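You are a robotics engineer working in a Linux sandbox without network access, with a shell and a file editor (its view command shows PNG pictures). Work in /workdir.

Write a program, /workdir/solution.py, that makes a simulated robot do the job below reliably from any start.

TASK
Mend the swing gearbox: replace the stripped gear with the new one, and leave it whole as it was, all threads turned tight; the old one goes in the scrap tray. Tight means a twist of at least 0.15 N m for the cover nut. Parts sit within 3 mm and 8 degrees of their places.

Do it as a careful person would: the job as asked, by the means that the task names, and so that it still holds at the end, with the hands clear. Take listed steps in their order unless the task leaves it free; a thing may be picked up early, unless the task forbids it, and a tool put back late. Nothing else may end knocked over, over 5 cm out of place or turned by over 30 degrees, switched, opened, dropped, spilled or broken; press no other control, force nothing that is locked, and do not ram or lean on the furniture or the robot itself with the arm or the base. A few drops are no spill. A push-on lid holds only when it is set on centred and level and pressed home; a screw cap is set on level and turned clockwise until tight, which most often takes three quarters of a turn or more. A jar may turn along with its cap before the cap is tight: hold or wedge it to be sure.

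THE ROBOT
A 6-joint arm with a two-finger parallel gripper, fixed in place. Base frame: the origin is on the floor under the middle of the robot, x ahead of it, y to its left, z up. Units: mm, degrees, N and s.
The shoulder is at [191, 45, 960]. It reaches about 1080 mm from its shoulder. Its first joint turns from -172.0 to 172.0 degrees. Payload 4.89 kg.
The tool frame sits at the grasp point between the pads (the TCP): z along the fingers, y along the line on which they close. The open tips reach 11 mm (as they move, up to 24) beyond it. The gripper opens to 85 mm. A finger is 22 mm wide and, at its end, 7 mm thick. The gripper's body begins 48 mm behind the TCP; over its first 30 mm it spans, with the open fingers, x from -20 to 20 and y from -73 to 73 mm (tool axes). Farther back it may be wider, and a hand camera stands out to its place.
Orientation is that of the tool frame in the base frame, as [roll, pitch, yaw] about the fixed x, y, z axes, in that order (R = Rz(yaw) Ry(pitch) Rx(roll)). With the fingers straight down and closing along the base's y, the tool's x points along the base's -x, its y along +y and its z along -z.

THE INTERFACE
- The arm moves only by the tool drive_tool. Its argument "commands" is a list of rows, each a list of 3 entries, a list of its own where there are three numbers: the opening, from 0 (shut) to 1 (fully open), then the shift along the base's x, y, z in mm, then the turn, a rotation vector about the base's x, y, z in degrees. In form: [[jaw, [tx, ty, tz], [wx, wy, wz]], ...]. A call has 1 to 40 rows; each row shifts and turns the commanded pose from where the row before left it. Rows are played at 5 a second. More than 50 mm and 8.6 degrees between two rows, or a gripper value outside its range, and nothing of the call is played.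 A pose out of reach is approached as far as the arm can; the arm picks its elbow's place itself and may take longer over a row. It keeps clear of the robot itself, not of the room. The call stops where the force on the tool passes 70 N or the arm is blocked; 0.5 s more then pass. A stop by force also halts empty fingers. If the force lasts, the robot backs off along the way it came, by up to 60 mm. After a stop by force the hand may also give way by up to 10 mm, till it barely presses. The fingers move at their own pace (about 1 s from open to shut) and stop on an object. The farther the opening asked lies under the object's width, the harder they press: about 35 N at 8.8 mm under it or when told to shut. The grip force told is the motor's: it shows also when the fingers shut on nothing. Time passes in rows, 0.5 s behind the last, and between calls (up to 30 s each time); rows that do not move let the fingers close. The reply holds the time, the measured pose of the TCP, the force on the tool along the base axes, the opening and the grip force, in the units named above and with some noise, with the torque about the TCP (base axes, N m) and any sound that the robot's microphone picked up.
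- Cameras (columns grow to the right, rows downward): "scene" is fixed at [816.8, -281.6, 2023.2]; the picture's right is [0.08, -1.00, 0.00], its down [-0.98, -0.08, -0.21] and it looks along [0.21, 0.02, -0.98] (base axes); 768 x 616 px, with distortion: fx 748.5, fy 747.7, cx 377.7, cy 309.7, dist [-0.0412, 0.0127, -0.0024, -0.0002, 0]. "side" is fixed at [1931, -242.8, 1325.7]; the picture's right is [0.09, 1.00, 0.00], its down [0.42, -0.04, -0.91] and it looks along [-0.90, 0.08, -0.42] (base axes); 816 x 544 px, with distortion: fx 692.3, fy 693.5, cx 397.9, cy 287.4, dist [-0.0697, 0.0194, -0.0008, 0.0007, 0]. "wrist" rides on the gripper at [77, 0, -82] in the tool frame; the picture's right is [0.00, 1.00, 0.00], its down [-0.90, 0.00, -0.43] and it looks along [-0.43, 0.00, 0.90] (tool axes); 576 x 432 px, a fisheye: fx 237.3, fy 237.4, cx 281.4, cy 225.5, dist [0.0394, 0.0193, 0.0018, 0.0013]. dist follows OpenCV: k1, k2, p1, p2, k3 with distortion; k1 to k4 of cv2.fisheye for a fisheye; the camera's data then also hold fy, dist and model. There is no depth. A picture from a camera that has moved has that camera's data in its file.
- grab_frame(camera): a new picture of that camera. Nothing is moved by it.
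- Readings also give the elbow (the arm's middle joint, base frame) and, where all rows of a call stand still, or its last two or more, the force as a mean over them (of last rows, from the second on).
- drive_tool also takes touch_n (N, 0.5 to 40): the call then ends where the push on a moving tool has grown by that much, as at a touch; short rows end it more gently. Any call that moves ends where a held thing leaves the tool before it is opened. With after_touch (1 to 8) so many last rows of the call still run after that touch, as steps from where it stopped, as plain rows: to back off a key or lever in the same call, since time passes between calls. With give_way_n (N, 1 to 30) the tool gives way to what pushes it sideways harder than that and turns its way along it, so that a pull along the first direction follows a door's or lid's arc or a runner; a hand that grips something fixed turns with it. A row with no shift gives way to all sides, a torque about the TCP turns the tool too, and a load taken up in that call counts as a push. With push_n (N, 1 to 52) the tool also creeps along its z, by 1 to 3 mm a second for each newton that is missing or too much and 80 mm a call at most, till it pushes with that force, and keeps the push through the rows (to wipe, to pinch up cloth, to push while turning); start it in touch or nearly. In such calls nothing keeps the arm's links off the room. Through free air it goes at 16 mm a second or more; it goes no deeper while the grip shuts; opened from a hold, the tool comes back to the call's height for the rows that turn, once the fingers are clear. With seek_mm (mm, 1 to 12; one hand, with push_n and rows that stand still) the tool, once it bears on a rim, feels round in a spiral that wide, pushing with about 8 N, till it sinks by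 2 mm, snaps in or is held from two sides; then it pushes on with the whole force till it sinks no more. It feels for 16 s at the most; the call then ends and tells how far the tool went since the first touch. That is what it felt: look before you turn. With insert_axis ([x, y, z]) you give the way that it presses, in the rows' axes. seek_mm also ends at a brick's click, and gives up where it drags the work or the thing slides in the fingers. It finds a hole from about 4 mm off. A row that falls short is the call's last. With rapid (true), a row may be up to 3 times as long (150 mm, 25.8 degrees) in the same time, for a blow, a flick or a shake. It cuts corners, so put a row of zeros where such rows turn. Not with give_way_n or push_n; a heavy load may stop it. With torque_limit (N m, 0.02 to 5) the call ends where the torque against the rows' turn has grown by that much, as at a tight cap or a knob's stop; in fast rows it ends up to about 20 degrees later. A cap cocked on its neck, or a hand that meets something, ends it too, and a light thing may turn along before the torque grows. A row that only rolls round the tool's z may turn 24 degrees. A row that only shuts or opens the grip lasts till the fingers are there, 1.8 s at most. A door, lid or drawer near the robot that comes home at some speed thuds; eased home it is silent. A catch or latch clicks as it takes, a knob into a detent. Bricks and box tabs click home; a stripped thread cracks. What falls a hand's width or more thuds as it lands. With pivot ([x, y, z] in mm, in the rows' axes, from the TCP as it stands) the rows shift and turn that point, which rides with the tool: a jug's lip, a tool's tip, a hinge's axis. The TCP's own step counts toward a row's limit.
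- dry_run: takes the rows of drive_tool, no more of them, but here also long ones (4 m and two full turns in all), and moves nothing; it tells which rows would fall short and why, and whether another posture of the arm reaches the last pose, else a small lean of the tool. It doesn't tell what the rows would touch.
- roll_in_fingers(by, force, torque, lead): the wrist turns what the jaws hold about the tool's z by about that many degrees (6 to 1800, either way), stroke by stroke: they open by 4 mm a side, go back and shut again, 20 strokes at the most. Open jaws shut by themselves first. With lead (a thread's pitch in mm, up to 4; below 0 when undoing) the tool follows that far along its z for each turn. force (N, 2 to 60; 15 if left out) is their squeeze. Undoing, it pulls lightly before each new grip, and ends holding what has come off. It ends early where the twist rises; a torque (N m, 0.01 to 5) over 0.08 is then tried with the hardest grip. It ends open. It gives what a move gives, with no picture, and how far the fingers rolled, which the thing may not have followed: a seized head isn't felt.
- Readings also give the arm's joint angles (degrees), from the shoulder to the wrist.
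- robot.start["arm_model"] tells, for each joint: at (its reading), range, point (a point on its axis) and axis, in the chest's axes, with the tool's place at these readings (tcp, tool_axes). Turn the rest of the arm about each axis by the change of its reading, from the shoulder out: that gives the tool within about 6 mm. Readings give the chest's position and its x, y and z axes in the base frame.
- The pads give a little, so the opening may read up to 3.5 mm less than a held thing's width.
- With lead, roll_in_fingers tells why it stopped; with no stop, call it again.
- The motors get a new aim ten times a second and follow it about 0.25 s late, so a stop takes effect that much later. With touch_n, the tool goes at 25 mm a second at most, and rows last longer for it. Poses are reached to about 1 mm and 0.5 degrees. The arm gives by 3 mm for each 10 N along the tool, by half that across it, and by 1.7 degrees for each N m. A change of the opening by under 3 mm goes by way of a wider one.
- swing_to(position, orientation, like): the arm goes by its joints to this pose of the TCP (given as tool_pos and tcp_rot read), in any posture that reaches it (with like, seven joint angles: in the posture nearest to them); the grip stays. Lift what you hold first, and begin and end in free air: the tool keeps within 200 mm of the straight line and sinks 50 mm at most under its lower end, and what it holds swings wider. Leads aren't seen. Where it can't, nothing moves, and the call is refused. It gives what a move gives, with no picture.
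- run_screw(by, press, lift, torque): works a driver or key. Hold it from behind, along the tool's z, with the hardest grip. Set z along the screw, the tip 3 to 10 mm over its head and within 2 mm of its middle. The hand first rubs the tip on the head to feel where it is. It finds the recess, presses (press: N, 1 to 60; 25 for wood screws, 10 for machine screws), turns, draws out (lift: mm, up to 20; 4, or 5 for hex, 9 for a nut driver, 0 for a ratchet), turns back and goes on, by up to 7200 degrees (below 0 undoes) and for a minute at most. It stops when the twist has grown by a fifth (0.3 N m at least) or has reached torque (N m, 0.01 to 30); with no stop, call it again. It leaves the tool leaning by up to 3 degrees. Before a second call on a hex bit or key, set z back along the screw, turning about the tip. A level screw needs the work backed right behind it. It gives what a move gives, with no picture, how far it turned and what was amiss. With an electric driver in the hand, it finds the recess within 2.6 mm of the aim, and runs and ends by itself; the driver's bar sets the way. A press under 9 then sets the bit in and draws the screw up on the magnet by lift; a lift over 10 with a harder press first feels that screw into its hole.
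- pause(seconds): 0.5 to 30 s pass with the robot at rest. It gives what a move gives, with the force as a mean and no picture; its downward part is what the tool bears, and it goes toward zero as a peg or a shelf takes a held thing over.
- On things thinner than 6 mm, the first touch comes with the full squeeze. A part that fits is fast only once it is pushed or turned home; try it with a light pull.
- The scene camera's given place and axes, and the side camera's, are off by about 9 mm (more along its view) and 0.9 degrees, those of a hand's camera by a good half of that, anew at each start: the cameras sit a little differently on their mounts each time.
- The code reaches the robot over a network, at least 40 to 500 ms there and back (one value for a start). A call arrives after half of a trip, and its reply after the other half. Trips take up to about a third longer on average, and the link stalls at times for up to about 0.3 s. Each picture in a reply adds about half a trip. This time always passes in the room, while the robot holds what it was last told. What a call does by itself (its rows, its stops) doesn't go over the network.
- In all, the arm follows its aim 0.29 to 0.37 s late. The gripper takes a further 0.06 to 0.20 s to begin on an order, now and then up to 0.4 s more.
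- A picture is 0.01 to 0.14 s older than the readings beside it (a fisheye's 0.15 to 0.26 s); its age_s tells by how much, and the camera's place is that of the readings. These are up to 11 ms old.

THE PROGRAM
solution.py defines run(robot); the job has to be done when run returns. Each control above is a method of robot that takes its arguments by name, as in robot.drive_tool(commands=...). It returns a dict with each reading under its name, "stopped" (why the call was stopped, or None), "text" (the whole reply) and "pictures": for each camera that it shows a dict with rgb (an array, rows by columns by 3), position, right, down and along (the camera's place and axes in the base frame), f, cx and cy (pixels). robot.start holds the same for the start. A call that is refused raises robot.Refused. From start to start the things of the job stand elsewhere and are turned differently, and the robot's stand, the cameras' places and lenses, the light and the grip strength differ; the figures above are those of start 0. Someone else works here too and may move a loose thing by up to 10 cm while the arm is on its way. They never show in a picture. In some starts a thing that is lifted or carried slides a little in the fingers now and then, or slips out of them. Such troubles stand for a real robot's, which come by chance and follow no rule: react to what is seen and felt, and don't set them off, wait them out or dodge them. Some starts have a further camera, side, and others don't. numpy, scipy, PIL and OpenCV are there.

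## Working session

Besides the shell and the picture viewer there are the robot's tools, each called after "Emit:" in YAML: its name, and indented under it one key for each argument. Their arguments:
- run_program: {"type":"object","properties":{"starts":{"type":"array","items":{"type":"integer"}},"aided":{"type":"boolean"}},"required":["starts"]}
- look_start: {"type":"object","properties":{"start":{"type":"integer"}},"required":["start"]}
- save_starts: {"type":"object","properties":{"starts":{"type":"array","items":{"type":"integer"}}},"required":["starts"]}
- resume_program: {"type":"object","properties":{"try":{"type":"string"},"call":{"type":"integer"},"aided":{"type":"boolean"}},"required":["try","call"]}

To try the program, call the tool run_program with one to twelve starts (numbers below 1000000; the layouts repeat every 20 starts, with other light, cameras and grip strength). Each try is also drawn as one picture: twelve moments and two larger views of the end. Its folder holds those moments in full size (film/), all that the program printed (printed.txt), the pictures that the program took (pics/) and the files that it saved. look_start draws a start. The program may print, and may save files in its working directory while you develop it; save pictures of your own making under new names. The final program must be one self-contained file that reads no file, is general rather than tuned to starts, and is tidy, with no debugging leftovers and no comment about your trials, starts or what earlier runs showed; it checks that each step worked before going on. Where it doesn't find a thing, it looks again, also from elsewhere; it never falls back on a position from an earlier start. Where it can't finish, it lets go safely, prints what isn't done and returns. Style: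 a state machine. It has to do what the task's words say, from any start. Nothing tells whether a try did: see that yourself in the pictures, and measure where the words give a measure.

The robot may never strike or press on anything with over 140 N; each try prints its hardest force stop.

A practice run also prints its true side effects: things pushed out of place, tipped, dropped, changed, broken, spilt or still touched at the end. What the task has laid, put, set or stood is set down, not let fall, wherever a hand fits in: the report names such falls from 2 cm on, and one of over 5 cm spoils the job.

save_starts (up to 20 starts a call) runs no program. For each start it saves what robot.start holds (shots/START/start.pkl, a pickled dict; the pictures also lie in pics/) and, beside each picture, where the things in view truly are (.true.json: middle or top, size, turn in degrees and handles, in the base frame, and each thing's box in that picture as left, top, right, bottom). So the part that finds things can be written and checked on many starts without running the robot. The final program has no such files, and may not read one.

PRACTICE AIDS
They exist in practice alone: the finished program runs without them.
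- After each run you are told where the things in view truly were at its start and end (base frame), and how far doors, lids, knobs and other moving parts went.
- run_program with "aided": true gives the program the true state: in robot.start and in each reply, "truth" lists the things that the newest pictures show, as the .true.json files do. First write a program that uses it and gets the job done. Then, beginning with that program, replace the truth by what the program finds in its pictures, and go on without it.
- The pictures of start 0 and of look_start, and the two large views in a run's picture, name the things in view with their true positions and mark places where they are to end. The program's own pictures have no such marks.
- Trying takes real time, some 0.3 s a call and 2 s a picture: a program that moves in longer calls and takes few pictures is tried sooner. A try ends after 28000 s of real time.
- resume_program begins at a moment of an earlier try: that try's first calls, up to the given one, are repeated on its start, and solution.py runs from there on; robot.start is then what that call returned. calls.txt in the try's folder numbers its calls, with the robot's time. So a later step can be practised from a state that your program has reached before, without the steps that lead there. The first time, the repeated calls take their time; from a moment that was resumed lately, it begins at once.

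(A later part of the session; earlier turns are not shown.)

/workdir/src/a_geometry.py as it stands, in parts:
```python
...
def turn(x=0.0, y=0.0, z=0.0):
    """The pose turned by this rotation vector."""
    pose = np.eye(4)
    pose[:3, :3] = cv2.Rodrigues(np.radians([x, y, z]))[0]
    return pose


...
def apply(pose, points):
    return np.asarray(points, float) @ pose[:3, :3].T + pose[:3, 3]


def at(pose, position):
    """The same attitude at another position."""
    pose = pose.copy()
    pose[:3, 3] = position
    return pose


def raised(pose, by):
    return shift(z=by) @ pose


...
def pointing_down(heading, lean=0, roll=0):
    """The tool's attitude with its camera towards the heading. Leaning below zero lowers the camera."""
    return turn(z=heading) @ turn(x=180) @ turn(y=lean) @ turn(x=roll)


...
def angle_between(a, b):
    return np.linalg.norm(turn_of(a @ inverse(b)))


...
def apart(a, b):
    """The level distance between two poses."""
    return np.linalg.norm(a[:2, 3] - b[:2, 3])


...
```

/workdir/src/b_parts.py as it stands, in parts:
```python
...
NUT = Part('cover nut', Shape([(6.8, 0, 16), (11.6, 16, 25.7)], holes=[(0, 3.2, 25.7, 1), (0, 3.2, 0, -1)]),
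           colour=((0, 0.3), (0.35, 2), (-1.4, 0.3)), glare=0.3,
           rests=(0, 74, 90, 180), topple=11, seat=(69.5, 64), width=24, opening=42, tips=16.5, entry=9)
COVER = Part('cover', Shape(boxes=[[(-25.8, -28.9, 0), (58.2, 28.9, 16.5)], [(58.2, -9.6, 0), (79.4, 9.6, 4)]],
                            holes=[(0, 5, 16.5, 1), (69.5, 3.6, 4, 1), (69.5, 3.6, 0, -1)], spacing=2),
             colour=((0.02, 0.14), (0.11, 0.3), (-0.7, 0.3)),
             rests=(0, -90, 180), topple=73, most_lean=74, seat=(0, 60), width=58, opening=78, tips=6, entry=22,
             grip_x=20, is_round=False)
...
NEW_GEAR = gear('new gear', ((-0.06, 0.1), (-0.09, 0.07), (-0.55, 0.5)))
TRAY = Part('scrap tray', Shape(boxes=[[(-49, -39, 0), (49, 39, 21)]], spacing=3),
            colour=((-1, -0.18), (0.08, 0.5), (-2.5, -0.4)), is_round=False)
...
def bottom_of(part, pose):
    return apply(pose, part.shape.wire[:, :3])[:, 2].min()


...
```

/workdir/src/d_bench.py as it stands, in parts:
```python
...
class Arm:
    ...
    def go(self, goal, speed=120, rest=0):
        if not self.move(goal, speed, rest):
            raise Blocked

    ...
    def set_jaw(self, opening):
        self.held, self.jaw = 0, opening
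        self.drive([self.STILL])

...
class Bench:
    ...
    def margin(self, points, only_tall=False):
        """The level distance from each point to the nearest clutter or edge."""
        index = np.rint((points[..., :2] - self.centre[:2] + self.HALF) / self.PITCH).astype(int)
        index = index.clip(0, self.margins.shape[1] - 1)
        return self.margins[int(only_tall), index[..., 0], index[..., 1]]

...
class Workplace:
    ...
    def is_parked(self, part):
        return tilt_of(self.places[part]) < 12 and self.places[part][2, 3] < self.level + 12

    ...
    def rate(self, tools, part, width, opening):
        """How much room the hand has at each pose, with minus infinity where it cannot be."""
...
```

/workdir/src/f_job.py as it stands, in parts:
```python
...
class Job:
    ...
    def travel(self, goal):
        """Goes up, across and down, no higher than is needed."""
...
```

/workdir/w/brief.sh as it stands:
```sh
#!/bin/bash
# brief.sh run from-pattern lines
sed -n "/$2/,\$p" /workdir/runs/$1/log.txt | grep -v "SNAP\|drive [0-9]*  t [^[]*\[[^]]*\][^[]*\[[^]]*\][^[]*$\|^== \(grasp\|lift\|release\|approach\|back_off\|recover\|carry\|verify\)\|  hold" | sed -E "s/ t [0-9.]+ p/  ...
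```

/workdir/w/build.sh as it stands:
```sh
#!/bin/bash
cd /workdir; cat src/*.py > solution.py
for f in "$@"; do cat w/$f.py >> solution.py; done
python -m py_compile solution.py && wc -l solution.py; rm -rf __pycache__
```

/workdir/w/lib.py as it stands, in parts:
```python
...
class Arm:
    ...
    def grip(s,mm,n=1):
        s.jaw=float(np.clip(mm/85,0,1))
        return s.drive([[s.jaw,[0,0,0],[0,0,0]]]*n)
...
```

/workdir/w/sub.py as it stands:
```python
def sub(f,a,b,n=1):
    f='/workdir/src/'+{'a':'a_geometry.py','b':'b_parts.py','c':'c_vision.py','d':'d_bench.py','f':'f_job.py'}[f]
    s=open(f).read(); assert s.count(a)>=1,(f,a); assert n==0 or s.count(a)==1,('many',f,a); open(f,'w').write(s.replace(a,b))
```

```bash
cd /workdir; w/build.sh harness; cat w/restore.py | head -40
```

```text
1626 solution.py

import glob as _gl, os as _os
def _restore(job,R,src,call=10**6):
    """Rebuilds what the job knew in the earlier try."""
    st=int(_os.path.basename(R.f.name and _os.getcwd()).split('start')[-1]) if isinstance(src,str) and len(src)==3 else None
    d=f'/workdir/runs/{src}_start{st}' if st is not None else f'/workdir/runs/{src}'
    snaps=sorted(_gl.glob(d+'/snap_*survey.pkl'))
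    last=[int(l.split()[-1]) for l in open(d+'/log.txt') if 'SNAP' in l and int(l.split()[0])<=call+1][-1]
    s=_pk.load(open(_gl.glob(d+f'/snap_{max(last,len(snaps)+2):03d}_*.pkl')[0],'rb'))
    job.arm.mount=s['mount']; w=job.work=Workplace(job.arm,s['G']); by={q.name:q for q in _TN}
    S=[_pk.load(open(f,'rb')) for f in snaps[-8:]]; V=[View(x['pic'],s['mount'],[(hand_shape(x['opening']),x['tool'])]) for x in S]
    s0=_pk.load(open(_gl.glob(d+f'/snap_{len(snaps)+2:03d}_*.pkl')[0],'rb'))
    w.places={by[n]:q for n,q in s0['places'].items()}; w.bench=Bench(V,s['G'],w.things())
    w.places={by[n]:q for n,q in s['places'].items()}; job.hold=s['hold']; R.truth.update({k:v for k,v in s['truth'].items() if k not in R.truth})
    return s,by
```

Emit:
run_program:
  starts: [303]
  aided: true

```text
start 303: the program ran to its end; ended at 755 s after 248 calls; force stops 0; side effects: none; picture: runs/053_start303/film.png
truly, at the start (base frame, mm): new gear middle [346.0, -638.0, 774.0], turned 161.0 degrees; gearbox cover middle [386.0, -535.0, 828.0], turned 0.0 degrees; cover nut middle [428.0, -535.0, 837.0], turned 0.0 degrees; swing knob middle [359.0, -535.0, 855.0], turned 0.0 degrees; scrap top [537.0, -560.0, 764.0], turned 3.0 degrees; wire brush middle [480.0, -415.0, 780.0], turned 177.0 degrees; insulating tape middle [280.0, -320.0, 769.0], turned 180.0 degrees; scrap tray middle [537.0, -560.0, 771.0], turned 3.0 degrees; paint brush middle [520.0, -350.0, 768.0], turned -172.0 degrees; woven basket middle [425.0, -202.0, 809.0], turned 180.0 degrees
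truly, at the end (base frame, mm): new gear middle [386.0, -535.0, 818.0], turned 158.0 degrees; gearbox cover middle [386.0, -535.0, 828.0], turned 0.0 degrees; cover nut middle [428.0, -535.0, 837.0], turned -83.0 degrees; swing knob middle [359.0, -535.0, 855.0], turned -14.0 degrees; stripped gear middle [538.0, -560.0, 778.0], turned -6.0 degrees; scrap top [537.0, -560.0, 764.0], turned 3.0 degrees; wire brush middle [480.0, -415.0, 780.0], turned 177.0 degrees; scrap tray middle [537.0, -560.0, 771.0], turned 3.0 degrees; insulating tape middle [280.0, -320.0, 769.0], turned 180.0 degrees; paint brush middle [520.0, -350.0, 768.0], turned -172.0 degrees; woven basket middle [425.0, -202.0, 809.0], turned 180.0 degrees
truly, parts that move: tare key slides from 0 (shut) to 2 (open) mm: -0 at the start, -0 to -0 on the way, -0 at the end
The gearbox is mended.
time 755.3 cpu 23 pics 64 calls 248
```

```bash
cd /workdir; cat > w/drops2.py <<'E'

def _dev(job,R):
    """Drops a part against another loose part to practise the rescue."""
    rng=np.random.default_rng(int(abs(R.start['tool_pos'][0]*10))+int(R.start['pictures']['wrist']['rgb'].sum()%1000))
    todo={9,int(rng.choice([10,7,6,4]))}; real=job.carry
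    def carry():
        part,arm,work=job.part,job.arm,job.work
        if len(job.steps) not in todo or not job.grip.is_upright: return real()
        todo.discard(len(job.steps))
        others=[q for q in work.places if q is not TRAY and work.is_parked(q)]
        other=NEW_GEAR if NEW_GEAR in others and (part is NUT or rng.random()<.5) else others[rng.integers(len(others))]
        c=apply(work.places[other],other.shape.middle); best=-np.inf,None
        for k in range(12):
            a=rng.uniform(0,360); p=c+apply(turn(z=a),(rng.uniform(19,25)+15*(other is COVER),0,0))
            g=at(work.gearbox,p)@pointing_down(180); g=raised(g,work.level+other.shape.height+6-bottom_of(part,g@job.hold))
            best=max(best,(work.rate([g],part,job.grip.width,job.grip.opening)[0]+.1*min(work.bench.margin(p),50),g),key=first_of)
        job.travel(best[1])
        R.say('!! DROP',part.name,'at',other.name); arm.set_jaw(part.opening); arm.go(raised(arm.pose,50),rest=3); raise Slipped
    job.carry=carry
E
w/build.sh harness drops2
```

```text
1645 solution.py
```

Emit:
run_program:
  starts: [303,311,312,314,315,316,317,318]
  aided: true

```text
start 303: the program ran to its end; ended at 1256 s after 456 calls; force stops 0; side effects: none; picture: runs/054_start303/film.png
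truly, at the start (base frame, mm): new gear middle [346.0, -638.0, 774.0], turned 161.0 degrees; gearbox cover middle [386.0, -535.0, 828.0], turned 0.0 degrees; cover nut middle [428.0, -535.0, 837.0], turned 0.0 degrees; swing knob middle [359.0, -535.0, 855.0], turned 0.0 degrees; scrap top [537.0, -560.0, 764.0], turned 3.0 degrees; wire brush middle [480.0, -415.0, 780.0], turned 177.0 degrees; insulating tape middle [280.0, -320.0, 769.0], turned 180.0 degrees; scrap tray middle [537.0, -560.0, 771.0], turned 3.0 degrees; paint brush middle [520.0, -350.0, 768.0], turned -172.0 degrees; woven basket middle [425.0, -202.0, 809.0], turned 180.0 degrees
truly, at the end (base frame, mm): new gear middle [387.0, -535.0, 818.0], turned 158.0 degrees; gearbox cover middle [385.0, -535.0, 828.0], turned 0.0 degrees; cover nut middle [428.0, -535.0, 837.0], turned -33.0 degrees; swing knob middle [359.0, -535.0, 855.0], turned -116.0 degrees; stripped gear middle [538.0, -560.0, 778.0], turned 0.0 degrees; scrap top [537.0, -560.0, 764.0], turned 3.0 degrees; wire brush middle [480.0, -415.0, 780.0], turned 177.0 degrees; scrap tray middle [537.0, -560.0, 771.0], turned 3.0 degrees; insulating tape middle [280.0, -320.0, 769.0], turned 180.0 degrees; paint brush middle [520.0, -350.0, 768.0], turned -172.0 degrees; woven basket middle [425.0, -202.0, 809.0], turned 180.0 degrees
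truly, parts that move: tare key slides from 0 (shut) to 2 (open) mm: -0 at the start, -0 to -0 on the way, -0 at the end
The knob slipped.
The cover nut slipped.
The new gear is not seen where it was.
The cover did not go in.
The cover did not go in.
The knob did not go in.
The knob cannot stand there.
The gearbox is mended.
time 1256.5 cpu 91 pics 128 calls 456

start 311: the program ran to its end; ended at 1149 s after 448 calls; force stops 0; side effects: none; picture: runs/054_start311/film.png
truly, at the start (base frame, mm): new gear middle [589.0, 510.0, 774.0], turned 92.0 degrees; clutch spindle middle [635.0, 358.0, 829.0], turned 90.0 degrees; gearbox cover middle [635.0, 385.0, 828.0], turned 90.0 degrees; cover nut middle [635.0, 428.0, 837.0], turned 90.0 degrees; swing knob middle [635.0, 358.0, 855.0], turned 90.0 degrees; scrap top [711.0, 490.0, 764.0], turned -56.0 degrees; insulating tape middle [420.0, 280.0, 769.0], turned -90.0 degrees
truly, at the end (base frame, mm): new gear middle [635.0, 386.0, 818.0], turned 92.0 degrees; clutch spindle middle [635.0, 358.0, 829.0], turned 90.0 degrees; gearbox cover middle [635.0, 385.0, 828.0], turned 90.0 degrees; cover nut middle [635.0, 428.0, 837.0], turned 40.0 degrees; swing knob middle [635.0, 358.0, 855.0], turned 89.0 degrees; stripped gear middle [711.0, 489.0, 778.0], turned -9.0 degrees; scrap top [713.0, 491.0, 764.0], turned -56.0 degrees; wire brush middle [515.0, 480.0, 780.0], turned -93.0 degrees; scrap tray middle [713.0, 491.0, 771.0], turned -56.0 degrees; insulating tape middle [420.0, 280.0, 769.0], turned -90.0 degrees; paint brush middle [450.0, 520.0, 768.0], turned -82.0 degrees; woven basket middle [302.0, 425.0, 809.0], turned -90.0 degrees
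truly, parts that move: tare key slides from 0 (shut) to 2 (open) mm: -0 at the start, -0 to -0 on the way, -0 at the end
The cover nut slipped.
The hand did not get through.
The hand did not get through.
The hand did not get through.
The hand did not get through.
The hand did not get through.
The hand did not get through.
The hand did not get through.
The stripped gear slipped.
The gearbox is mended.
time 1148.7 cpu 110 pics 130 calls 448

start 312: the program ran to its end; ended at 901 s after 317 calls; force stops 0; side effects: none; picture: runs/054_start312/film.png
truly, at the start (base frame, mm): new gear middle [710.0, 384.0, 774.0], turned 34.0 degrees; clutch spindle middle [585.0, 358.0, 829.0], turned 90.0 degrees; gearbox cover middle [585.0, 386.0, 828.0], turned 90.0 degrees; cover nut middle [585.0, 428.0, 837.0], turned 90.0 degrees; swing knob middle [585.0, 358.0, 855.0], turned 90.0 degrees; scrap top [610.0, 537.0, 764.0], turned 93.0 degrees; woven basket middle [252.0, 425.0, 809.0], turned -90.0 degrees; bunch of burnt copper wire middle [184.0, 759.0, 879.0], turned -90.0 degrees; bunch of burnt copper wire middle [146.0, 759.0, 879.0], turned -180.0 degrees; winder crank middle [163.0, 776.0, 867.0], turned to 0.0 degrees (shut 0.0, open 360.0); bunch of burnt copper wire middle [184.0, 797.0, 879.0], turned 0.0 degrees; steel mesh middle [230.0, 600.0, 762.0], turned -90.0 degrees; bunch of burnt copper wire middle [146.0, 797.0, 879.0], turned 90.0 degrees; winding wire spool middle [86.0, 609.0, 787.0], turned -90.0 degrees; turn counter middle [209.0, 758.0, 827.0], turned to 0.0 degrees (shut 0.0, open 360.0); paint brush middle [400.0, 520.0, 768.0], turned -82.0 degrees
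truly, at the end (base frame, mm): new gear middle [585.0, 386.0, 818.0], turned 34.0 degrees; clutch spindle middle [585.0, 359.0, 829.0], turned 90.0 degrees; gearbox cover middle [585.0, 385.0, 828.0], turned 90.0 degrees; cover nut middle [585.0, 428.0, 837.0], turned -156.0 degrees; swing knob middle [585.0, 359.0, 855.0], turned 90.0 degrees; stripped gear middle [610.0, 539.0, 778.0], turned 176.0 degrees; scrap top [610.0, 537.0, 764.0], turned 93.0 degrees; wire brush middle [465.0, 480.0, 780.0], turned -93.0 degrees; scrap tray middle [610.0, 537.0, 771.0], turned 93.0 degrees; insulating tape middle [370.0, 280.0, 769.0], turned -90.0 degrees; paint brush middle [400.0, 520.0, 768.0], turned -82.0 degrees; woven basket middle [252.0, 425.0, 809.0], turned -90.0 degrees
truly, parts that move: winder crank turns from 0 (shut) to 360 (open) degrees: 0 at the start, 0 to 0 on the way, 0 at the end; turn counter turns from 0 (shut) to 360 (open) degrees: 0 at the start, 0 to 0 on the way, 0 at the end; tare key slides from 0 (shut) to 2 (open) mm: -0 at the start, -0 to -0 on the way, -0 at the end; top drawer slides from 0 (shut) to 340 (open) mm: 12 at the start, 12 to 12 on the way, 12 at the end
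The cover nut slipped.
The stripped gear slipped.
The gearbox is mended.
time 901.0 cpu 67 pics 89 calls 317

start 314: the program ran to its end; ended at 1002 s after 367 calls; force stops 0; side effects: none; picture: runs/054_start314/film.png
truly, at the start (base frame, mm): new gear middle [795.0, -117.0, 774.0], turned -170.0 degrees; gearbox cover middle [722.0, -35.0, 828.0], turned 45.0 degrees; cover nut middle [752.0, -5.0, 837.0], turned 45.0 degrees; swing knob middle [703.0, -54.0, 855.0], turned 45.0 degrees; scrap top [846.0, 55.0, 764.0], turned 48.0 degrees; wire brush middle [704.0, 117.0, 780.0], turned -138.0 degrees; woven basket middle [514.0, 228.0, 809.0], turned -135.0 degrees; insulating tape middle [495.0, 43.0, 769.0], turned -135.0 degrees; paint brush middle [686.0, 191.0, 768.0], turned -127.0 degrees; scrap tray middle [846.0, 55.0, 771.0], turned 48.0 degrees; steel mesh middle [622.0, 368.0, 762.0], turned -135.0 degrees; cream fan top cover middle [297.0, 252.0, 817.0], turned -65.0 degrees; cream fan stator middle [297.0, 252.0, 837.0], turned -65.0 degrees; cream fan bottom cover middle [297.0, 252.0, 778.0], turned -65.0 degrees; fan canopy middle [765.0, 390.0, 785.0], turned -135.0 degrees
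truly, at the end (base frame, mm): new gear middle [723.0, -34.0, 818.0], turned -158.0 degrees; gearbox cover middle [722.0, -35.0, 828.0], turned 45.0 degrees; cover nut middle [752.0, -5.0, 837.0], turned 116.0 degrees; swing knob middle [703.0, -54.0, 855.0], turned 44.0 degrees; stripped gear middle [850.0, 59.0, 778.0], turned -131.0 degrees; scrap top [846.0, 55.0, 764.0], turned 48.0 degrees; wire brush middle [704.0, 117.0, 780.0], turned -138.0 degrees; scrap tray middle [846.0, 55.0, 771.0], turned 48.0 degrees; insulating tape middle [495.0, 43.0, 769.0], turned -135.0 degrees; paint brush middle [686.0, 191.0, 768.0], turned -127.0 degrees; woven basket middle [514.0, 228.0, 809.0], turned -135.0 degrees
truly, parts that move: tare key slides from 0 (shut) to 2 (open) mm: -0 at the start, -0 to -0 on the way, -0 at the end
The cover nut slipped.
The cover nut slipped.
The stripped gear slipped.
The new gear slipped.
The gearbox is mended.
time 1002.1 cpu 89 pics 99 calls 367

start 315: the program ran to its end; ended at 2334 s after 981 calls; force stops 0; side effects: none; picture: runs/054_start315/film.png
truly, at the start (base frame, mm): new gear middle [894.0, -224.0, 774.0], turned 123.0 degrees; gearbox cover middle [863.0, -106.0, 828.0], turned 45.0 degrees; cover nut middle [893.0, -75.0, 837.0], turned 45.0 degrees; swing knob middle [844.0, -125.0, 855.0], turned 45.0 degrees; scrap top [988.0, -16.0, 764.0], turned 48.0 degrees; insulating tape middle [636.0, -28.0, 769.0], turned -135.0 degrees; cream fan top cover middle [438.0, 181.0, 817.0], turned -65.0 degrees; cream fan stator middle [438.0, 181.0, 837.0], turned -65.0 degrees; cream fan bottom cover middle [438.0, 181.0, 778.0], turned -65.0 degrees
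truly, at the end (base frame, mm): new gear middle [864.0, -105.0, 818.0], turned 78.0 degrees; gearbox cover middle [863.0, -106.0, 828.0], turned 45.0 degrees; cover nut middle [893.0, -75.0, 837.0], turned -49.0 degrees; swing knob middle [844.0, -125.0, 855.0], turned 44.0 degrees; stripped gear middle [989.0, -14.0, 778.0], turned 45.0 degrees; scrap top [988.0, -16.0, 764.0], turned 48.0 degrees; wire brush middle [836.0, 27.0, 780.0], turned -139.0 degrees; scrap tray middle [988.0, -16.0, 771.0], turned 48.0 degrees; insulating tape middle [636.0, -28.0, 769.0], turned -135.0 degrees; paint brush middle [827.0, 120.0, 768.0], turned -127.0 degrees; woven basket middle [655.0, 158.0, 809.0], turned -135.0 degrees
truly, parts that move: tare key slides from 0 (shut) to 2 (open) mm: -0 at the start, -0 to -0 on the way, -0 at the end; turn counter turns from 0 (shut) to 360 (open) degrees: 0 at the start, 0 to 0 on the way, 0 at the end
The cover nut slipped.
The clutch spindle slipped.
The hand did not get through.
The hand did not get through.
The hand did not get through.
The clutch spindle cannot stand there.
The clutch spindle slipped.
The gearbox is mended.
time 2333.8 cpu 474 pics 330 calls 981

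start 316: the program ran to its end; ended at 1012 s after 346 calls; force stops 0; side effects: none; picture: runs/054_start316/film.png
truly, at the start (base frame, mm): new gear middle [802.0, -308.0, 774.0], turned -145.0 degrees; gearbox cover middle [757.0, -212.0, 828.0], turned 45.0 degrees; cover nut middle [787.0, -182.0, 837.0], turned 45.0 degrees; swing knob middle [738.0, -231.0, 855.0], turned 45.0 degrees; scrap top [846.0, -111.0, 764.0], turned 43.0 degrees
truly, at the end (base frame, mm): new gear middle [757.0, -211.0, 818.0], turned -145.0 degrees; gearbox cover middle [757.0, -212.0, 828.0], turned 45.0 degrees; cover nut middle [787.0, -182.0, 837.0], turned 2.0 degrees; swing knob middle [738.0, -231.0, 855.0], turned 42.0 degrees; stripped gear middle [846.0, -112.0, 778.0], turned -24.0 degrees; scrap top [846.0, -111.0, 764.0], turned 43.0 degrees; wire brush middle [739.0, -60.0, 780.0], turned -138.0 degrees; scrap tray middle [846.0, -111.0, 771.0], turned 43.0 degrees; insulating tape middle [530.0, -134.0, 769.0], turned -135.0 degrees; paint brush middle [721.0, 14.0, 768.0], turned -127.0 degrees; woven basket middle [549.0, 52.0, 809.0], turned -135.0 degrees
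truly, parts that move: tare key slides from 0 (shut) to 2 (open) mm: -0 at the start, -0 to -0 on the way, -0 at the end; top drawer slides from 0 (shut) to 340 (open) mm: 12 at the start, 12 to 12 on the way, 12 at the end
The cover nut slipped.
The stripped gear slipped.
The gearbox is mended.
time 1011.6 cpu 67 pics 94 calls 346

start 317: the program ran to its end; ended at 982 s after 359 calls; force stops 0; side effects: none; picture: runs/054_start317/film.png
truly, at the start (base frame, mm): new gear middle [784.0, -213.0, 774.0], turned -108.0 degrees; clutch spindle middle [703.0, -125.0, 829.0], turned 45.0 degrees; gearbox cover middle [722.0, -106.0, 828.0], turned 45.0 degrees; cover nut middle [752.0, -76.0, 837.0], turned 45.0 degrees; swing knob middle [703.0, -125.0, 855.0], turned 45.0 degrees; scrap top [837.0, -112.0, 764.0], turned -116.0 degrees; insulating tape middle [495.0, -28.0, 769.0], turned -135.0 degrees; wire brush middle [704.0, 46.0, 780.0], turned -138.0 degrees; woven basket middle [514.0, 158.0, 809.0], turned -135.0 degrees; paint brush middle [686.0, 120.0, 768.0], turned -127.0 degrees; cream fan top cover middle [297.0, 181.0, 817.0], turned -65.0 degrees; scrap tray middle [837.0, -112.0, 771.0], turned -116.0 degrees; cream fan stator middle [297.0, 181.0, 837.0], turned -65.0 degrees
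truly, at the end (base frame, mm): new gear middle [722.0, -105.0, 818.0], turned -110.0 degrees; clutch spindle middle [703.0, -124.0, 829.0], turned 46.0 degrees; gearbox cover middle [721.0, -106.0, 828.0], turned 45.0 degrees; cover nut middle [752.0, -76.0, 837.0], turned -82.0 degrees; swing knob middle [703.0, -124.0, 855.0], turned 45.0 degrees; stripped gear middle [838.0, -111.0, 778.0], turned 84.0 degrees; scrap top [837.0, -112.0, 764.0], turned -116.0 degrees; wire brush middle [704.0, 46.0, 780.0], turned -138.0 degrees; scrap tray middle [837.0, -112.0, 771.0], turned -116.0 degrees; insulating tape middle [495.0, -28.0, 769.0], turned -135.0 degrees; paint brush middle [686.0, 120.0, 768.0], turned -127.0 degrees; woven basket middle [514.0, 158.0, 809.0], turned -135.0 degrees; gearbox leaflet middle [1030.0, 137.0, 892.0], turned 48.0 degrees
truly, parts that move: tare key slides from 0 (shut) to 2 (open) mm: -0 at the start, -0 to -0 on the way, -0 at the end
The cover nut slipped.
The stripped gear slipped.
The gearbox is mended.
time 982.3 cpu 69 pics 95 calls 359

start 318: the program ran to its end; ended at 1456 s after 511 calls; force stops 0; side effects: none; picture: runs/054_start318/film.png
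truly, at the start (base frame, mm): new gear middle [877.0, -223.0, 774.0], turned -131.0 degrees; gearbox cover middle [828.0, -141.0, 828.0], turned 45.0 degrees; cover nut middle [858.0, -111.0, 837.0], turned 45.0 degrees; swing knob middle [809.0, -160.0, 855.0], turned 45.0 degrees; scrap top [952.0, -51.0, 764.0], turned 48.0 degrees
truly, at the end (base frame, mm): new gear middle [828.0, -141.0, 818.0], turned -131.0 degrees; gearbox cover middle [827.0, -141.0, 828.0], turned 45.0 degrees; cover nut middle [858.0, -111.0, 837.0], turned -142.0 degrees; swing knob middle [809.0, -160.0, 855.0], turned 45.0 degrees; stripped gear middle [953.0, -51.0, 778.0], turned 45.0 degrees; scrap top [952.0, -52.0, 764.0], turned 48.0 degrees; wire brush middle [810.0, 11.0, 780.0], turned -138.0 degrees; scrap tray middle [952.0, -52.0, 771.0], turned 48.0 degrees; insulating tape middle [601.0, -64.0, 769.0], turned -135.0 degrees; paint brush middle [792.0, 85.0, 768.0], turned -127.0 degrees; woven basket middle [620.0, 122.0, 809.0], turned -135.0 degrees
truly, parts that move: tare key slides from 0 (shut) to 2 (open) mm: -0 at the start, -0 to -0 on the way, -0 at the end; top drawer slides from 0 (shut) to 340 (open) mm: 12 at the start, 12 to 12 on the way, 12 at the end; turn counter turns from 0 (shut) to 360 (open) degrees: 0 at the start, 0 to 0 on the way, 0 at the end
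The cover nut slipped.
The clutch spindle slipped.
The clutch spindle is not seen where it was.
The clutch spindle slipped.
The clutch spindle slipped.
The clutch spindle slipped.
The gearbox is mended.
time 1455.9 cpu 155 pics 151 calls 511
```

```bash
cd /workdir; W=150 w/brief.sh 054_start311 "DROP cover nut" 60 | grep -v "^ *[0-9]* drive.*op [0-9.]* *$" | head -48; echo ------; W=170 w/brief.sh 054_start303 "clutch spindle is at its seat" 44
```

```text
!! DROP cover nut at new gear
!! The cover nut slipped.
 sight cover nut 0.63 [140.5 21. 6.7] tilt 74.0 err [-0.2 0.4 -0.6] truetilt 74
 sight cover nut 0.62 [140.4 20.8 6.7] tilt 74.0 err [-0.3 0.2 -0.6] truetilt 74
 sight scrap tray 0.00 [0. 0. 0.] tilt 0.0 err [-132.1 76. -1.4] truetilt 0
 sight new gear 0.89 [151.5 46.4 0. ] tilt 0.0 err [-0.3 0.3 -0.7] truetilt 0
 sight knob 0.00 [0. 0. 0.] tilt 0.0 err [103.9 103.5 -0.9] truetilt 0
 rescue (array([129.4, 7.4, 29.9]), 'lean 0', 'in part', array([-17.5, -0.4, 23. ]), 23.2, (np.float64(65.0), 0))
 again cover nut 0.87 [140.4 20.7 6.7] tilt 74.0 err [-0.5 0.3 -0.6] truetilt 74
 84 drive 7 tn6 p [129.2 6.9 39. ] h -130/0 F [0.1, 0.2, 0.7] op 40.0 ['TOUCH
!! The hand did not get through.
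 sight cover nut 0.64 [140.4 20.9 6.7] tilt 74.0 err [-0.4 0.3 -0.6] truetilt 74
 sight cover nut 0.65 [140.3 20.9 6.7] tilt 74.0 err [-0.4 0.4 -0.6] truetilt 74
 sight scrap tray 0.00 [0. 0. 0.] tilt 0.0 err [-132.1 76. -1.4] truetilt 0
 sight new gear 0.88 [151.4 46.7 0. ] tilt 0.0 err [-0.4 0.6 -0.7] truetilt 0
 sight knob 0.00 [0. 0. 0.] tilt 0.0 err [103.9 103.5 -0.9] truetilt 0
 rescue (array([124.7, 2. , 29. ]), 'lean 0', 'in part', array([-14.6, 0.3, 29.7]), 23.2, (np.float64(65.0), 0))
 again cover nut 0.85 [140.7 20.7 6.7] tilt 74.0 err [-0.2 0.2 -0.6] truetilt 74
 97 drive 7 tn6 p [125.4 1.9 43.3] h -131/0 F [-0.6, -0.6, 0.2] op 40.0 ['TOUCH
!! The hand did not get through.
 sight cover nut 0.64 [140.5 20.7 6.7] tilt 74.0 err [-0.2 0.1 -0.6] truetilt 74
 sight cover nut 0.64 [140.4 20.9 6.7] tilt 74.0 err [-0.4 0.3 -0.6] truetilt 74
 sight scrap tray 0.00 [0. 0. 0.] tilt 0.0 err [-132.1 77. -1.4] truetilt 0
 sight new gear 0.87 [151.4 46.7 0. ] tilt 0.0 err [-0.3 0.6 -0.7] truetilt 0
 sight knob 0.00 [0. 0. 0.] tilt 0.0 err [103.9 103.5 -0.9] truetilt 0
 rescue (array([124.8, 2. , 29. ]), 'lean 0', 'in part', array([-14.6, -0.3, 29.7]), 23.2, (np.float64(65.0), 0))
 again cover nut 0.87 [140.3 20.6 6.7] tilt 74.0 err [-0.5 0.2 -0.6] truetilt 74
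 110 drive 7 tn6 p [124.8 1.7 39.1] h -130/0 F [0.2, 0.2, 0.8] op 40.0 ['TOUCH
!! The hand did not get through.
 sight cover nut 0.63 [140.3 20.9 6.7] tilt 74.0 err [-0.4 0.3 -0.6] truetilt 74
 sight cover nut 0.65 [140.3 20.9 6.7] tilt 74.0 err [-0.4 0.3 -0.6] truetilt 74
 sight scrap tray 0.00 [0. 0. 0.] tilt 0.0 err [-132.1 77. -1.4] truetilt 0
 sight new gear 0.89 [151.4 46.6 0. ] tilt 0.0 err [-0.3 0.6 -0.7] truetilt 0
 sight knob 0.00 [0. 0. 0.] tilt 0.0 err [103.9 103.5 -0.9] truetilt 0
 rescue (array([124.7, 2. , 29. ]), 'lean 0', 'in part', array([-14.6, 0.3, 29.7]), 23.2, (np.float64(65.0), 0))
 again cover nut 0.88 [140.5 20.5 6.7] tilt 74.0 err [-0.3 0.1 -0.6] truetilt 74
 123 drive 7 tn6 p [125.2 2.5 39.2] h -130/0 F [0.5, 0.3, 0.7] op 40.0 ['TOUCH
!! The hand did not get through.
 sight cover nut 0.64 [140.2 20.8 6.7] tilt 74.0 err [-0.5 0.3 -0.6] truetilt 74
 sight cover nut 0.65 [140.3 20.9 6.7] tilt 74.0 err [-0.4 0.3 -0.6] truetilt 74
 sight scrap tray 0.00 [0. 0. 0.] tilt 0.0 err [-133.1 78. -1.4] truetilt 0
 sight new gear 0.89 [151.4 46.6 0. ] tilt 0.0 err [-0.4 0.5 -0.7] truetilt 0
 sight knob 0.00 [0. 0. 0.] tilt 0.0 err [103.9 103.5 -0.9] truetilt 0
 rescue (array([124.7, 2. , 29. ]), 'lean 0', 'in part', array([-14.6, 0.3, 29.7]), 23.2, (np.float64(-7.673861546209082e-13), np.float64(-74.0)))
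 again cover nut 0.57 [140.9 20.9 6.7] tilt 74.0 err [ 0. 0.5 -0.6] truetilt 74
 137 drive 7 tn6 p [125.9 3.1 38.9] h 50/0 F [0.0, -0.1, -0.1] op 40.0 ['TOUCH
!! The hand did not get through.
 sight cover nut 0.63 [140.4 21. 6.7] tilt 74.0 err [-0.3 0.3 -0.6] truetilt 74
------
!! The clutch spindle is at its seat.
 again cover 0.75 [ 118.2 -111.9 0. ] tilt 0.0 err [-22. 0.2 -0.5] truetilt 0
 237 drive 7 tn6 p [ 98.9 -111.6 23.6] h -0/0 F [0.0, 0.1, 0.4] op 78.4 
 239 drive 5 tn30 p [ 98.2 -111. 33.4] h -0/0 F [0.8, 0.5, -0.7] op 57.9 
== insert cover try 2 cpu 58
 247 drive 19 tn3 p [ 20.1 -0.5 108.4] h 180/0 F [-0.1, 0.5, 0.8] op 57.9 ['TOUCH
 248 drive 8 {'push_n': 8} p [ 20.9 -0.9 107.5] h 180/0 F [-1.1, 0.2, 6.6] op 57.9 
 250 drive 3 {'push_n': 8, 'seek_mm': 4, 'insert_axis': [0, 0, -1]} p [ 21.1 -1.4 104.3] h 178/1 F [0.0, 0.1, 5.8] op 57.9 ['the tool went since the first touch: [0.2, -0
 252 drive 3 {'push_n': 8, 'seek_mm': 6, 'insert_axis': [0, 0, -1]} p [ 15.4 -3.1 101.8] h 179/1 F [3.7, -1.1, 8.4] op 57.9 ['the tool went since the first touch: [-5.6, 
!! The cover did not go in.
== insert cover try 3 cpu 58
 258 drive 19 tn3 p [ 19.7 -0.3 102. ] h -180/0 F [0.2, 0.4, 0.5] op 57.9 ['TOUCH
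 259 drive 8 {'push_n': 8} p [ 19.5 -0.3 101.9] h -180/0 F [0.7, 0.0, 6.6] op 57.9 
 261 drive 3 {'push_n': 8, 'seek_mm': 4, 'insert_axis': [0, 0, -1]} p [ 17.8 -0.4 101.2] h 180/0 F [2.8, -0.7, 8.1] op 57.9 ['the tool went since the first touch: [-1.9, 
 263 drive 3 {'push_n': 8, 'seek_mm': 6, 'insert_axis': [0, 0, -1]} p [23.2 -0.8 99.8] h 179/0 F [-0.1, 1.9, 7.6] op 57.9 ['the tool went since the first touch: [5.5, -0.
!! The cover did not go in.
== set_down cover try 4 cpu 59
 270 drive 28 tn3 p [ 104.5 -112.5 32.2] h 180/0 F [-0.1, -0.8, 0.4] op 57.9 ['TOUCH
 sight cover 0.96 [ 114.9 -112.3 0. ] tilt 0.0 err [-0.3 -0.2 -0.5] truetilt 0
 sight cover 0.98 [ 115. -112.3 0. ] tilt 0.0 err [-0.2 -0.1 -0.5] truetilt 0
 sight scrap tray 0.00 [0. 0. 0.] tilt 0.0 err [-178.4 25. -1.2] truetilt 0
 sight knob 0.00 [0. 0. 0.] tilt 0.0 err [ 84.6 120.8 1.3] truetilt 82
 sight cover nut 0.00 [0. 0. 0.] tilt 0.0 err [136.6 104.7 -0.9] truetilt 0
 sight stripped gear 0.00 [0. 0. 0.] tilt 0.0 err [-179.4 25. -4.6] truetilt 0
 again cover 0.91 [ 114.6 -112.4 0. ] tilt 0.0 err [-0.5 -0.3 -0.5] truetilt 0
 285 drive 7 tn6 p [ 94.2 -112.6 24.4] h -1/0 F [1.1, -0.6, 0.3] op 78.5 
 287 drive 5 tn30 p [ 94.2 -112.5 33.9] h -1/0 F [-0.5, 0.0, -1.3] op 58.3 
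== insert cover try 6 cpu 67
 295 drive 19 tn3 p [20.7 -0.3 84.8] h -180/0 F [0.1, -0.1, 0.6] op 58.3 ['TOUCH
 296 drive 8 {'push_n': 8} p [20.6 -0.4 84.7] h 180/0 F [0.2, 2.6, 7.4] op 58.3 
 again cover 1.00 [ 0. 0. 60.] tilt 0.0 err [ 0.3 -0.1 -0.5] truetilt 0
!! The cover is at its seat.
 again cover nut 1.04 [-136.9 -104.4 0. ] tilt 0.0 err [-0.3 0.4 -0.9] truetilt 0
 306 drive 7 tn6 p [-136.9 -105.1 40.6] h -166/0 F [0.6, 0.1, 0.7] op 42.6 
 308 drive 5 tn30 p [-137.3 -103.9 50.3] h -166/0 F [-0.1, -0.3, -0.6] op 22.5 
== insert cover nut try 2 cpu 68
 316 drive 11 tn3 p [ 69.2 0.1 110.8] h -180/0 F [0.4, 0.2, -0.2] op 22.5 ['TOUCH
 317 drive 8 {'push_n': 8} p [ 69.2 0.1 110.8] h -180/0 F [-0.3, 1.6, 7.0] op 22.5 
== start_thread cover nut try 2 cpu 68
 319 drive 6 {'push_n': 5, 'torque_limit': 0.15} p [ 69.8 0.6 110.4] h 60/0 F [3.2, 1.7, 4.1] op 22.5 
== tighten cover nut try 2 cpu 68
 320 roll_ 0 {'by': 1800, 'force': 60, 'lead': 1, 'torque': 0.18} p [ 68.7 0.6 108.8] h -39/1 F [0.4, 0.5, -0.2] op 35.7 ['fingers rolled: 1000.0', 'strokes: 7']
 again cover nut 0.95 [69.5 -0. 67.1] tilt 0.0 err [ 0. -0.1 -0.8] truetilt 0
 327 drive 7 tn6 p [ 68.8 0.1 106.2] h 180/0 F [0.6, -0.5, -0.4] op 42.3 
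```

```bash
cd /workdir; sed -n '/DROP clutch/,/spindle is at its seat/p' runs/054_start315/log.txt | grep "sight clutch\|again clutch\|!!\|rescue\|== drag\|== appr" | sed -E 's/ +/ /g; s/np.float64//g; s/clutch spindle/sp/' | awk '!($1=="sight" && $3<0.28)' | cut -c1-130 | head -60
```

```text
!! DROP sp at cover
!! The sp slipped.
== approach sp try 1 cpu 397
 sight sp 0.29 [-41.7 13.7 8. ] tilt 0.0 err [71.2 67.4 16.9] truetilt 87
 sight sp 0.31 [ 45.2 104.2 0. ] tilt 0.0 err [158.2 157.9 8.9] truetilt 87
 sight sp 0.30 [-69.4 207. 17.2] tilt 105.0 err [ 30.6 281.1 -5.4] truetilt 87 (old)
 sight sp 0.32 [-10.3 0.1 53.6] tilt 76.3 err [78.2 53.8 43.3] truetilt 87
 sight sp 0.28 [ 0.4 11. 61.4] tilt 105.0 err [100.8 43.9 38.7] truetilt 87 (old)
 sight sp 0.41 [-115.1 -58.1 17.2] tilt 105.0 err [ 1.7 -28.4 -5.4] truetilt 87
 sight sp 0.28 [-111.1 -77.1 5.5] tilt 47.5 err [-2. -5.3 6.3] truetilt 87
 sight sp 0.33 [136.7 214.9 17.2] tilt 105.0 err [247.6 244.4 -5.4] truetilt 87 (old)
 rescue (array([-112.2, -71.9, 28.4]), 'lean 15', 'in part', array([-13.3, -0.2, 19.4]), 27.6, ((62.50813552799483), 0))
 again sp 0.32 [-110.8 -75.9 5.5] tilt 47.5 err [-1.3 -4. 6.3] truetilt 87
== approach sp try 10 cpu 454
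 sight sp 0.43 [ 85.6 -89.6 0. ] tilt 0.0 err [-7.9 3.7 1.9] truetilt 45
 sight sp 0.61 [ 77.6 -86.2 3.9] tilt 45.0 err [ 0.2 -0.4 -1.5] truetilt 45
 rescue (array([104.7, -98.9, 53.1]), 'lean 15', 'in part', array([-13.6, 0.5, 56. ]), 8.8, ((60.04281042589412), 0))
 again sp 0.81 [ 77.4 -86.1 3.9] tilt 45.0 err [-0. -0.2 -1.5] truetilt 45
== approach sp try 12 cpu 463
 sight sp 0.76 [ 87. -81.4 0. ] tilt 0.0 err [-0.2 -0.1 -1.1] truetilt 0
 sight sp 0.74 [ 86.7 -81.3 0. ] tilt 0.0 err [-0.4 0. -1.1] truetilt 0
 again sp 0.73 [ 87. -81.2 0. ] tilt 0.0 err [-0.2 0.1 -1.1] truetilt 0
 again sp 0.62 [ 0. 0. 44.] tilt 0.0 err [-0.2 -0. -1.1] truetilt 0
!! The sp is at its seat.
```

```bash
cd /workdir; sed -n '/DROP cover nut/,/nut is on the bench/p' runs/054_start315/log.txt | grep "sight cover nut\|again cover nut\|!!\|rescue\|== drag\|== appr\|== set_down" | sed -E 's/ +/ /g; s/np.float64//g; s/cover nut/nut/' | awk '!($1=="sight" && $3<0.4)' | cut -c1-130 | uniq | head -50; echo; sed -n '/nut is on the bench/,/DROP clutch/p' runs/054_start315/log.txt | grep "!!\|== appr" | head -20; echo;  sed -n '/spindle is on the bench/,$p' runs/054_start315/log.txt | grep -B3 "get through" | cut -c1-220
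```

```text
!! DROP nut at new gear
!! The nut slipped.
== approach nut try 3 cpu 16
 sight nut 0.84 [-86.2 -57.7 25.7] tilt 180.0 err [-0.9 -0.5 -1.3] truetilt 180
 sight nut 0.86 [-86.3 -57.7 25.7] tilt 180.0 err [-1. -0.4 -1.3] truetilt 180
 rescue (array([-89.2, -66.6, 39.6]), 'lean 27', 'in part', array([ 2.9, -8.9, -13.9]), 13.6, ((65.0), (74.0)))
 again nut 0.78 [-86.1 -57.6 25.7] tilt 180.0 err [-0.7 -0.4 -1.3] truetilt 180
== set_down nut try 5 cpu 32
 sight nut 0.69 [-119.2 133.7 11.6] tilt 90.0 err [-0.5 -0.8 -0.6] truetilt 90
 sight nut 0.73 [-118.9 133.9 11.6] tilt 90.0 err [-0.3 -0.7 -0.6] truetilt 90
== approach nut try 5 cpu 38
 rescue (array([-96.2, 133.6, 29.2]), 'lean 15', 'in part', array([-17.6, 0. , 22.7]), 23.2, ((65.0), 0))
 again nut 0.92 [-118.6 134.1 11.6] tilt 90.0 err [ 0.1 -0.5 -0.6] truetilt 90
== set_down nut try 7 cpu 43
 sight nut 1.15 [-126.1 141.7 0. ] tilt 0.0 err [-1.2 -0.5 -1.3] truetilt 0
 sight nut 1.11 [-125.8 141.9 0. ] tilt 0.0 err [-0.9 -0.3 -1.3] truetilt 0
!! The nut is on the bench.

!! The cover nut is on the bench.
== approach cover try 0 cpu 50
!! The cover is on the bench.
== approach clutch spindle try 0 cpu 51
!! The clutch spindle slipped.
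== approach clutch spindle try 2 cpu 53
!! The hand did not get through.
== approach clutch spindle try 4 cpu 113
!! The hand did not get through.
== approach clutch spindle try 6 cpu 163
!! The hand did not get through.
== approach clutch spindle try 8 cpu 211
!! The clutch spindle cannot stand there.
== approach clutch spindle try 11 cpu 336
== approach clutch spindle try 13 cpu 380
!! The clutch spindle is on the bench.
== approach stripped gear try 0 cpu 393
== approach stripped gear try 2 cpu 395
!! The stripped gear is in the scrap tray.
== approach new gear try 0 cpu 396
```

```bash
cd /workdir; sed -n '/cover is on the bench/,/spindle is on the bench/p' runs/054_start315/log.txt | grep "sight clutch\|again clutch\|!!\|rescue\|== drag\|== appr\|== set_down\|stopped in" | sed -E 's/ +/ /g; s/np.float64//g; s/clutch spindle/sp/; s/stopped in row.*/STOP/' | awk '!($1=="sight" && $3<0.4)' | cut -c1-130 | uniq | head -50
```

```text
!! The cover is on the bench.
== approach sp try 0 cpu 51
 again sp 0.68 [ 0. 0. 44.] tilt 0.0 err [-0.2 -0. -1.1] truetilt 0
 169 drive 10 t 510.3 p [-54.5 130.6 127.9] h -137/0 F [0.0, -0.5, -0.1] op 0.1 j7 -106.1 ['STOP
!! The sp slipped.
== approach sp try 2 cpu 53
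 sight sp 0.52 [-31.3 106.2 17.2] tilt 105.0 err [-0. -0.4 -0.4] truetilt 105
 sight sp 0.50 [-31.1 106.3 17.2] tilt 105.0 err [-0.2 -0.3 -0.4] truetilt 105
 sight sp 0.50 [-31.7 106.1 17.2] tilt 105.0 err [-0.2 -0.6 -0.4] truetilt 105
 sight sp 0.50 [-31.1 106.4 17.2] tilt 105.0 err [-0.6 -0.2 -0.4] truetilt 105
 sight sp 0.52 [-31.5 106.2 17.2] tilt 105.0 err [-0. -0.4 -0.4] truetilt 105
 sight sp 0.44 [-31.2 106.2 17.2] tilt 105.0 err [-0.1 -0.4 -0.4] truetilt 105
 sight sp 0.46 [-31.2 106.3 17.2] tilt 105.0 err [-0.1 -0.3 -0.4] truetilt 105
 sight sp 0.59 [-31.6 105.9 17.2] tilt 105.0 err [-0.2 -0.7 -0.4] truetilt 105
 sight sp 0.50 [-31. 106.3 17.2] tilt 105.0 err [-0.6 -0.3 -0.4] truetilt 105
 rescue (array([-31.6, 122.3, 28.4]), 'lean 15', 'in part', array([-14.9, -0.2, 12.5]), 27.6, ((14.999999999999815), (-105.0)))
 again sp 0.68 [-31.9 105.8 17.2] tilt 105.0 err [-0.3 -0.9 -0.4] truetilt 105
 260 drive 7 {'touch_n': 6} t 692.1 p [-31.4 128. 58.5] h -90/15 F [-0.9, -0.2, 2.4] op 44.0 j7 -149.7 ['STOP
!! The hand did not get through.
== approach sp try 4 cpu 113
 sight sp 0.46 [-77.1 212. 0. ] tilt 0.0 err [-45.6 81.2 13.9] truetilt 105
 sight sp 0.40 [-78.7 212.5 0. ] tilt 0.0 err [-47.1 81.6 13.9] truetilt 105
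 sight sp 0.53 [-31.5 105.9 17.2] tilt 105.0 err [-0. -0.7 -0.4] truetilt 105
 sight sp 0.48 [-31. 106.1 17.2] tilt 105.0 err [-0. -0.5 -0.4] truetilt 105
 sight sp 0.45 [-31.3 106.2 17.2] tilt 105.0 err [-0.1 -0.4 -0.4] truetilt 105
 sight sp 0.45 [-31.3 106.4 17.2] tilt 105.0 err [-0.3 -0.2 -0.4] truetilt 105
 sight sp 0.60 [-31.5 106.1 17.2] tilt 105.0 err [-0.2 -0.5 -0.4] truetilt 105
 sight sp 0.48 [-31.1 106.3 17.2] tilt 105.0 err [-0.7 -0.3 -0.4] truetilt 105
 rescue (array([-31.5, 114.5, 28.4]), 'lean 15', 'in part', array([-12.9, -0.1, 5. ]), 27.6, ((15.000000000001009), (105.0)))
 again sp 0.52 [-31.2 106.4 17.2] tilt 105.0 err [ 0.1 -0.2 -0.4] truetilt 105
 340 drive 7 {'touch_n': 6} t 855.1 p [-30.9 107.3 56.1] h 91/15 F [0.0, 0.4, 1.3] op 43.4 j7 24.0 ['STOP
!! The hand did not get through.
== approach sp try 6 cpu 163
 sight sp 0.46 [-77.5 211.8 0. ] tilt 0.0 err [-45.9 80.9 13.9] truetilt 105
 sight sp 0.53 [-31.4 106.2 17.2] tilt 105.0 err [-0.2 -0.4 -0.4] truetilt 105
 sight sp 0.51 [-30.9 106.3 17.2] tilt 105.0 err [-0.5 -0.3 -0.4] truetilt 105
 sight sp 0.52 [-31.6 106.2 17.2] tilt 105.0 err [-0.2 -0.4 -0.4] truetilt 105
 sight sp 0.50 [-31.4 106.3 17.2] tilt 105.0 err [-0.3 -0.3 -0.4] truetilt 105
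 sight sp 0.58 [-31.4 106.1 17.2] tilt 105.0 err [-0. -0.6 -0.4] truetilt 105
 sight sp 0.51 [-31.1 106.3 17.2] tilt 105.0 err [-0.2 -0.4 -0.4] truetilt 105
 rescue (array([-25.4, 116. , 31.6]), 'lean 19', 'in part', array([-16.2, -6.1, 5.4]), 27.6, ((5.258016244624741e-13), (-105.0)))
 again sp 0.60 [-30.6 105.6 17.2] tilt 105.0 err [ 0.4 -1. -0.4] truetilt 105
 427 drive 7 {'touch_n': 6} t 1033.5 p [-20. 113.8 46.6] h -94/19 F [-1.3, -0.9, 3.7] op 46.7 j7 -140.2 ['STOP
!! The hand did not get through.
== approach sp try 8 cpu 211
 sight sp 0.45 [-77.7 211.7 0. ] tilt 0.0 err [-36.2 79.5 13.9] truetilt 104
 sight sp 0.40 [-79.5 212.8 0. ] tilt 0.0 err [-38.1 80.5 13.9] truetilt 104
 sight sp 0.54 [-47.5 107.9 17.2] tilt 105.0 err [-0.3 -0.9 -0.4] truetilt 104
 sight sp 0.49 [-47.4 108. 17.2] tilt 105.0 err [-0.2 -0.7 -0.4] truetilt 104
 sight sp 0.44 [-47.3 108.1 17.2] tilt 105.0 err [-0.1 -0.6 -0.4] truetilt 104
```

```bash
cd /workdir/w; python - <<'E'
from sub import sub
sub('d','''            scores[fit_for] = np.where((known > -1.5) & (low < 60), rating + 3 * np.minimum(known - 4, 0), -np.inf)
        for k, bad in itertools.product(fit_for, self.barred):
            scores[k] -= 15 * (apart(tools[k], bad) < 60 and angle_between(tools[k], bad) < 17)
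        return scores
''','''            failures = np.array([sum(apart(tools[k], bad) < 60 and angle_between(tools[k], bad) < 17 for bad in self.barred)
                                 for k in fit_for])
            fits = (known > np.where(failures, 2, -1.5)) & (low < 60)
            scores[fit_for] = np.where(fits, rating + 3 * np.minimum(known - 4, 0) - 15 * failures, -np.inf)
        return scores
''')
sub('d','''        """How much room the hand has at each pose, with minus infinity where it cannot be."""''','''        """How much room the hand has at each pose, with minus infinity where it cannot be.
        A tight fit gets one try only."""''')
E
cd ..; w/build.sh harness drops2
```

```text
1647 solution.py
```

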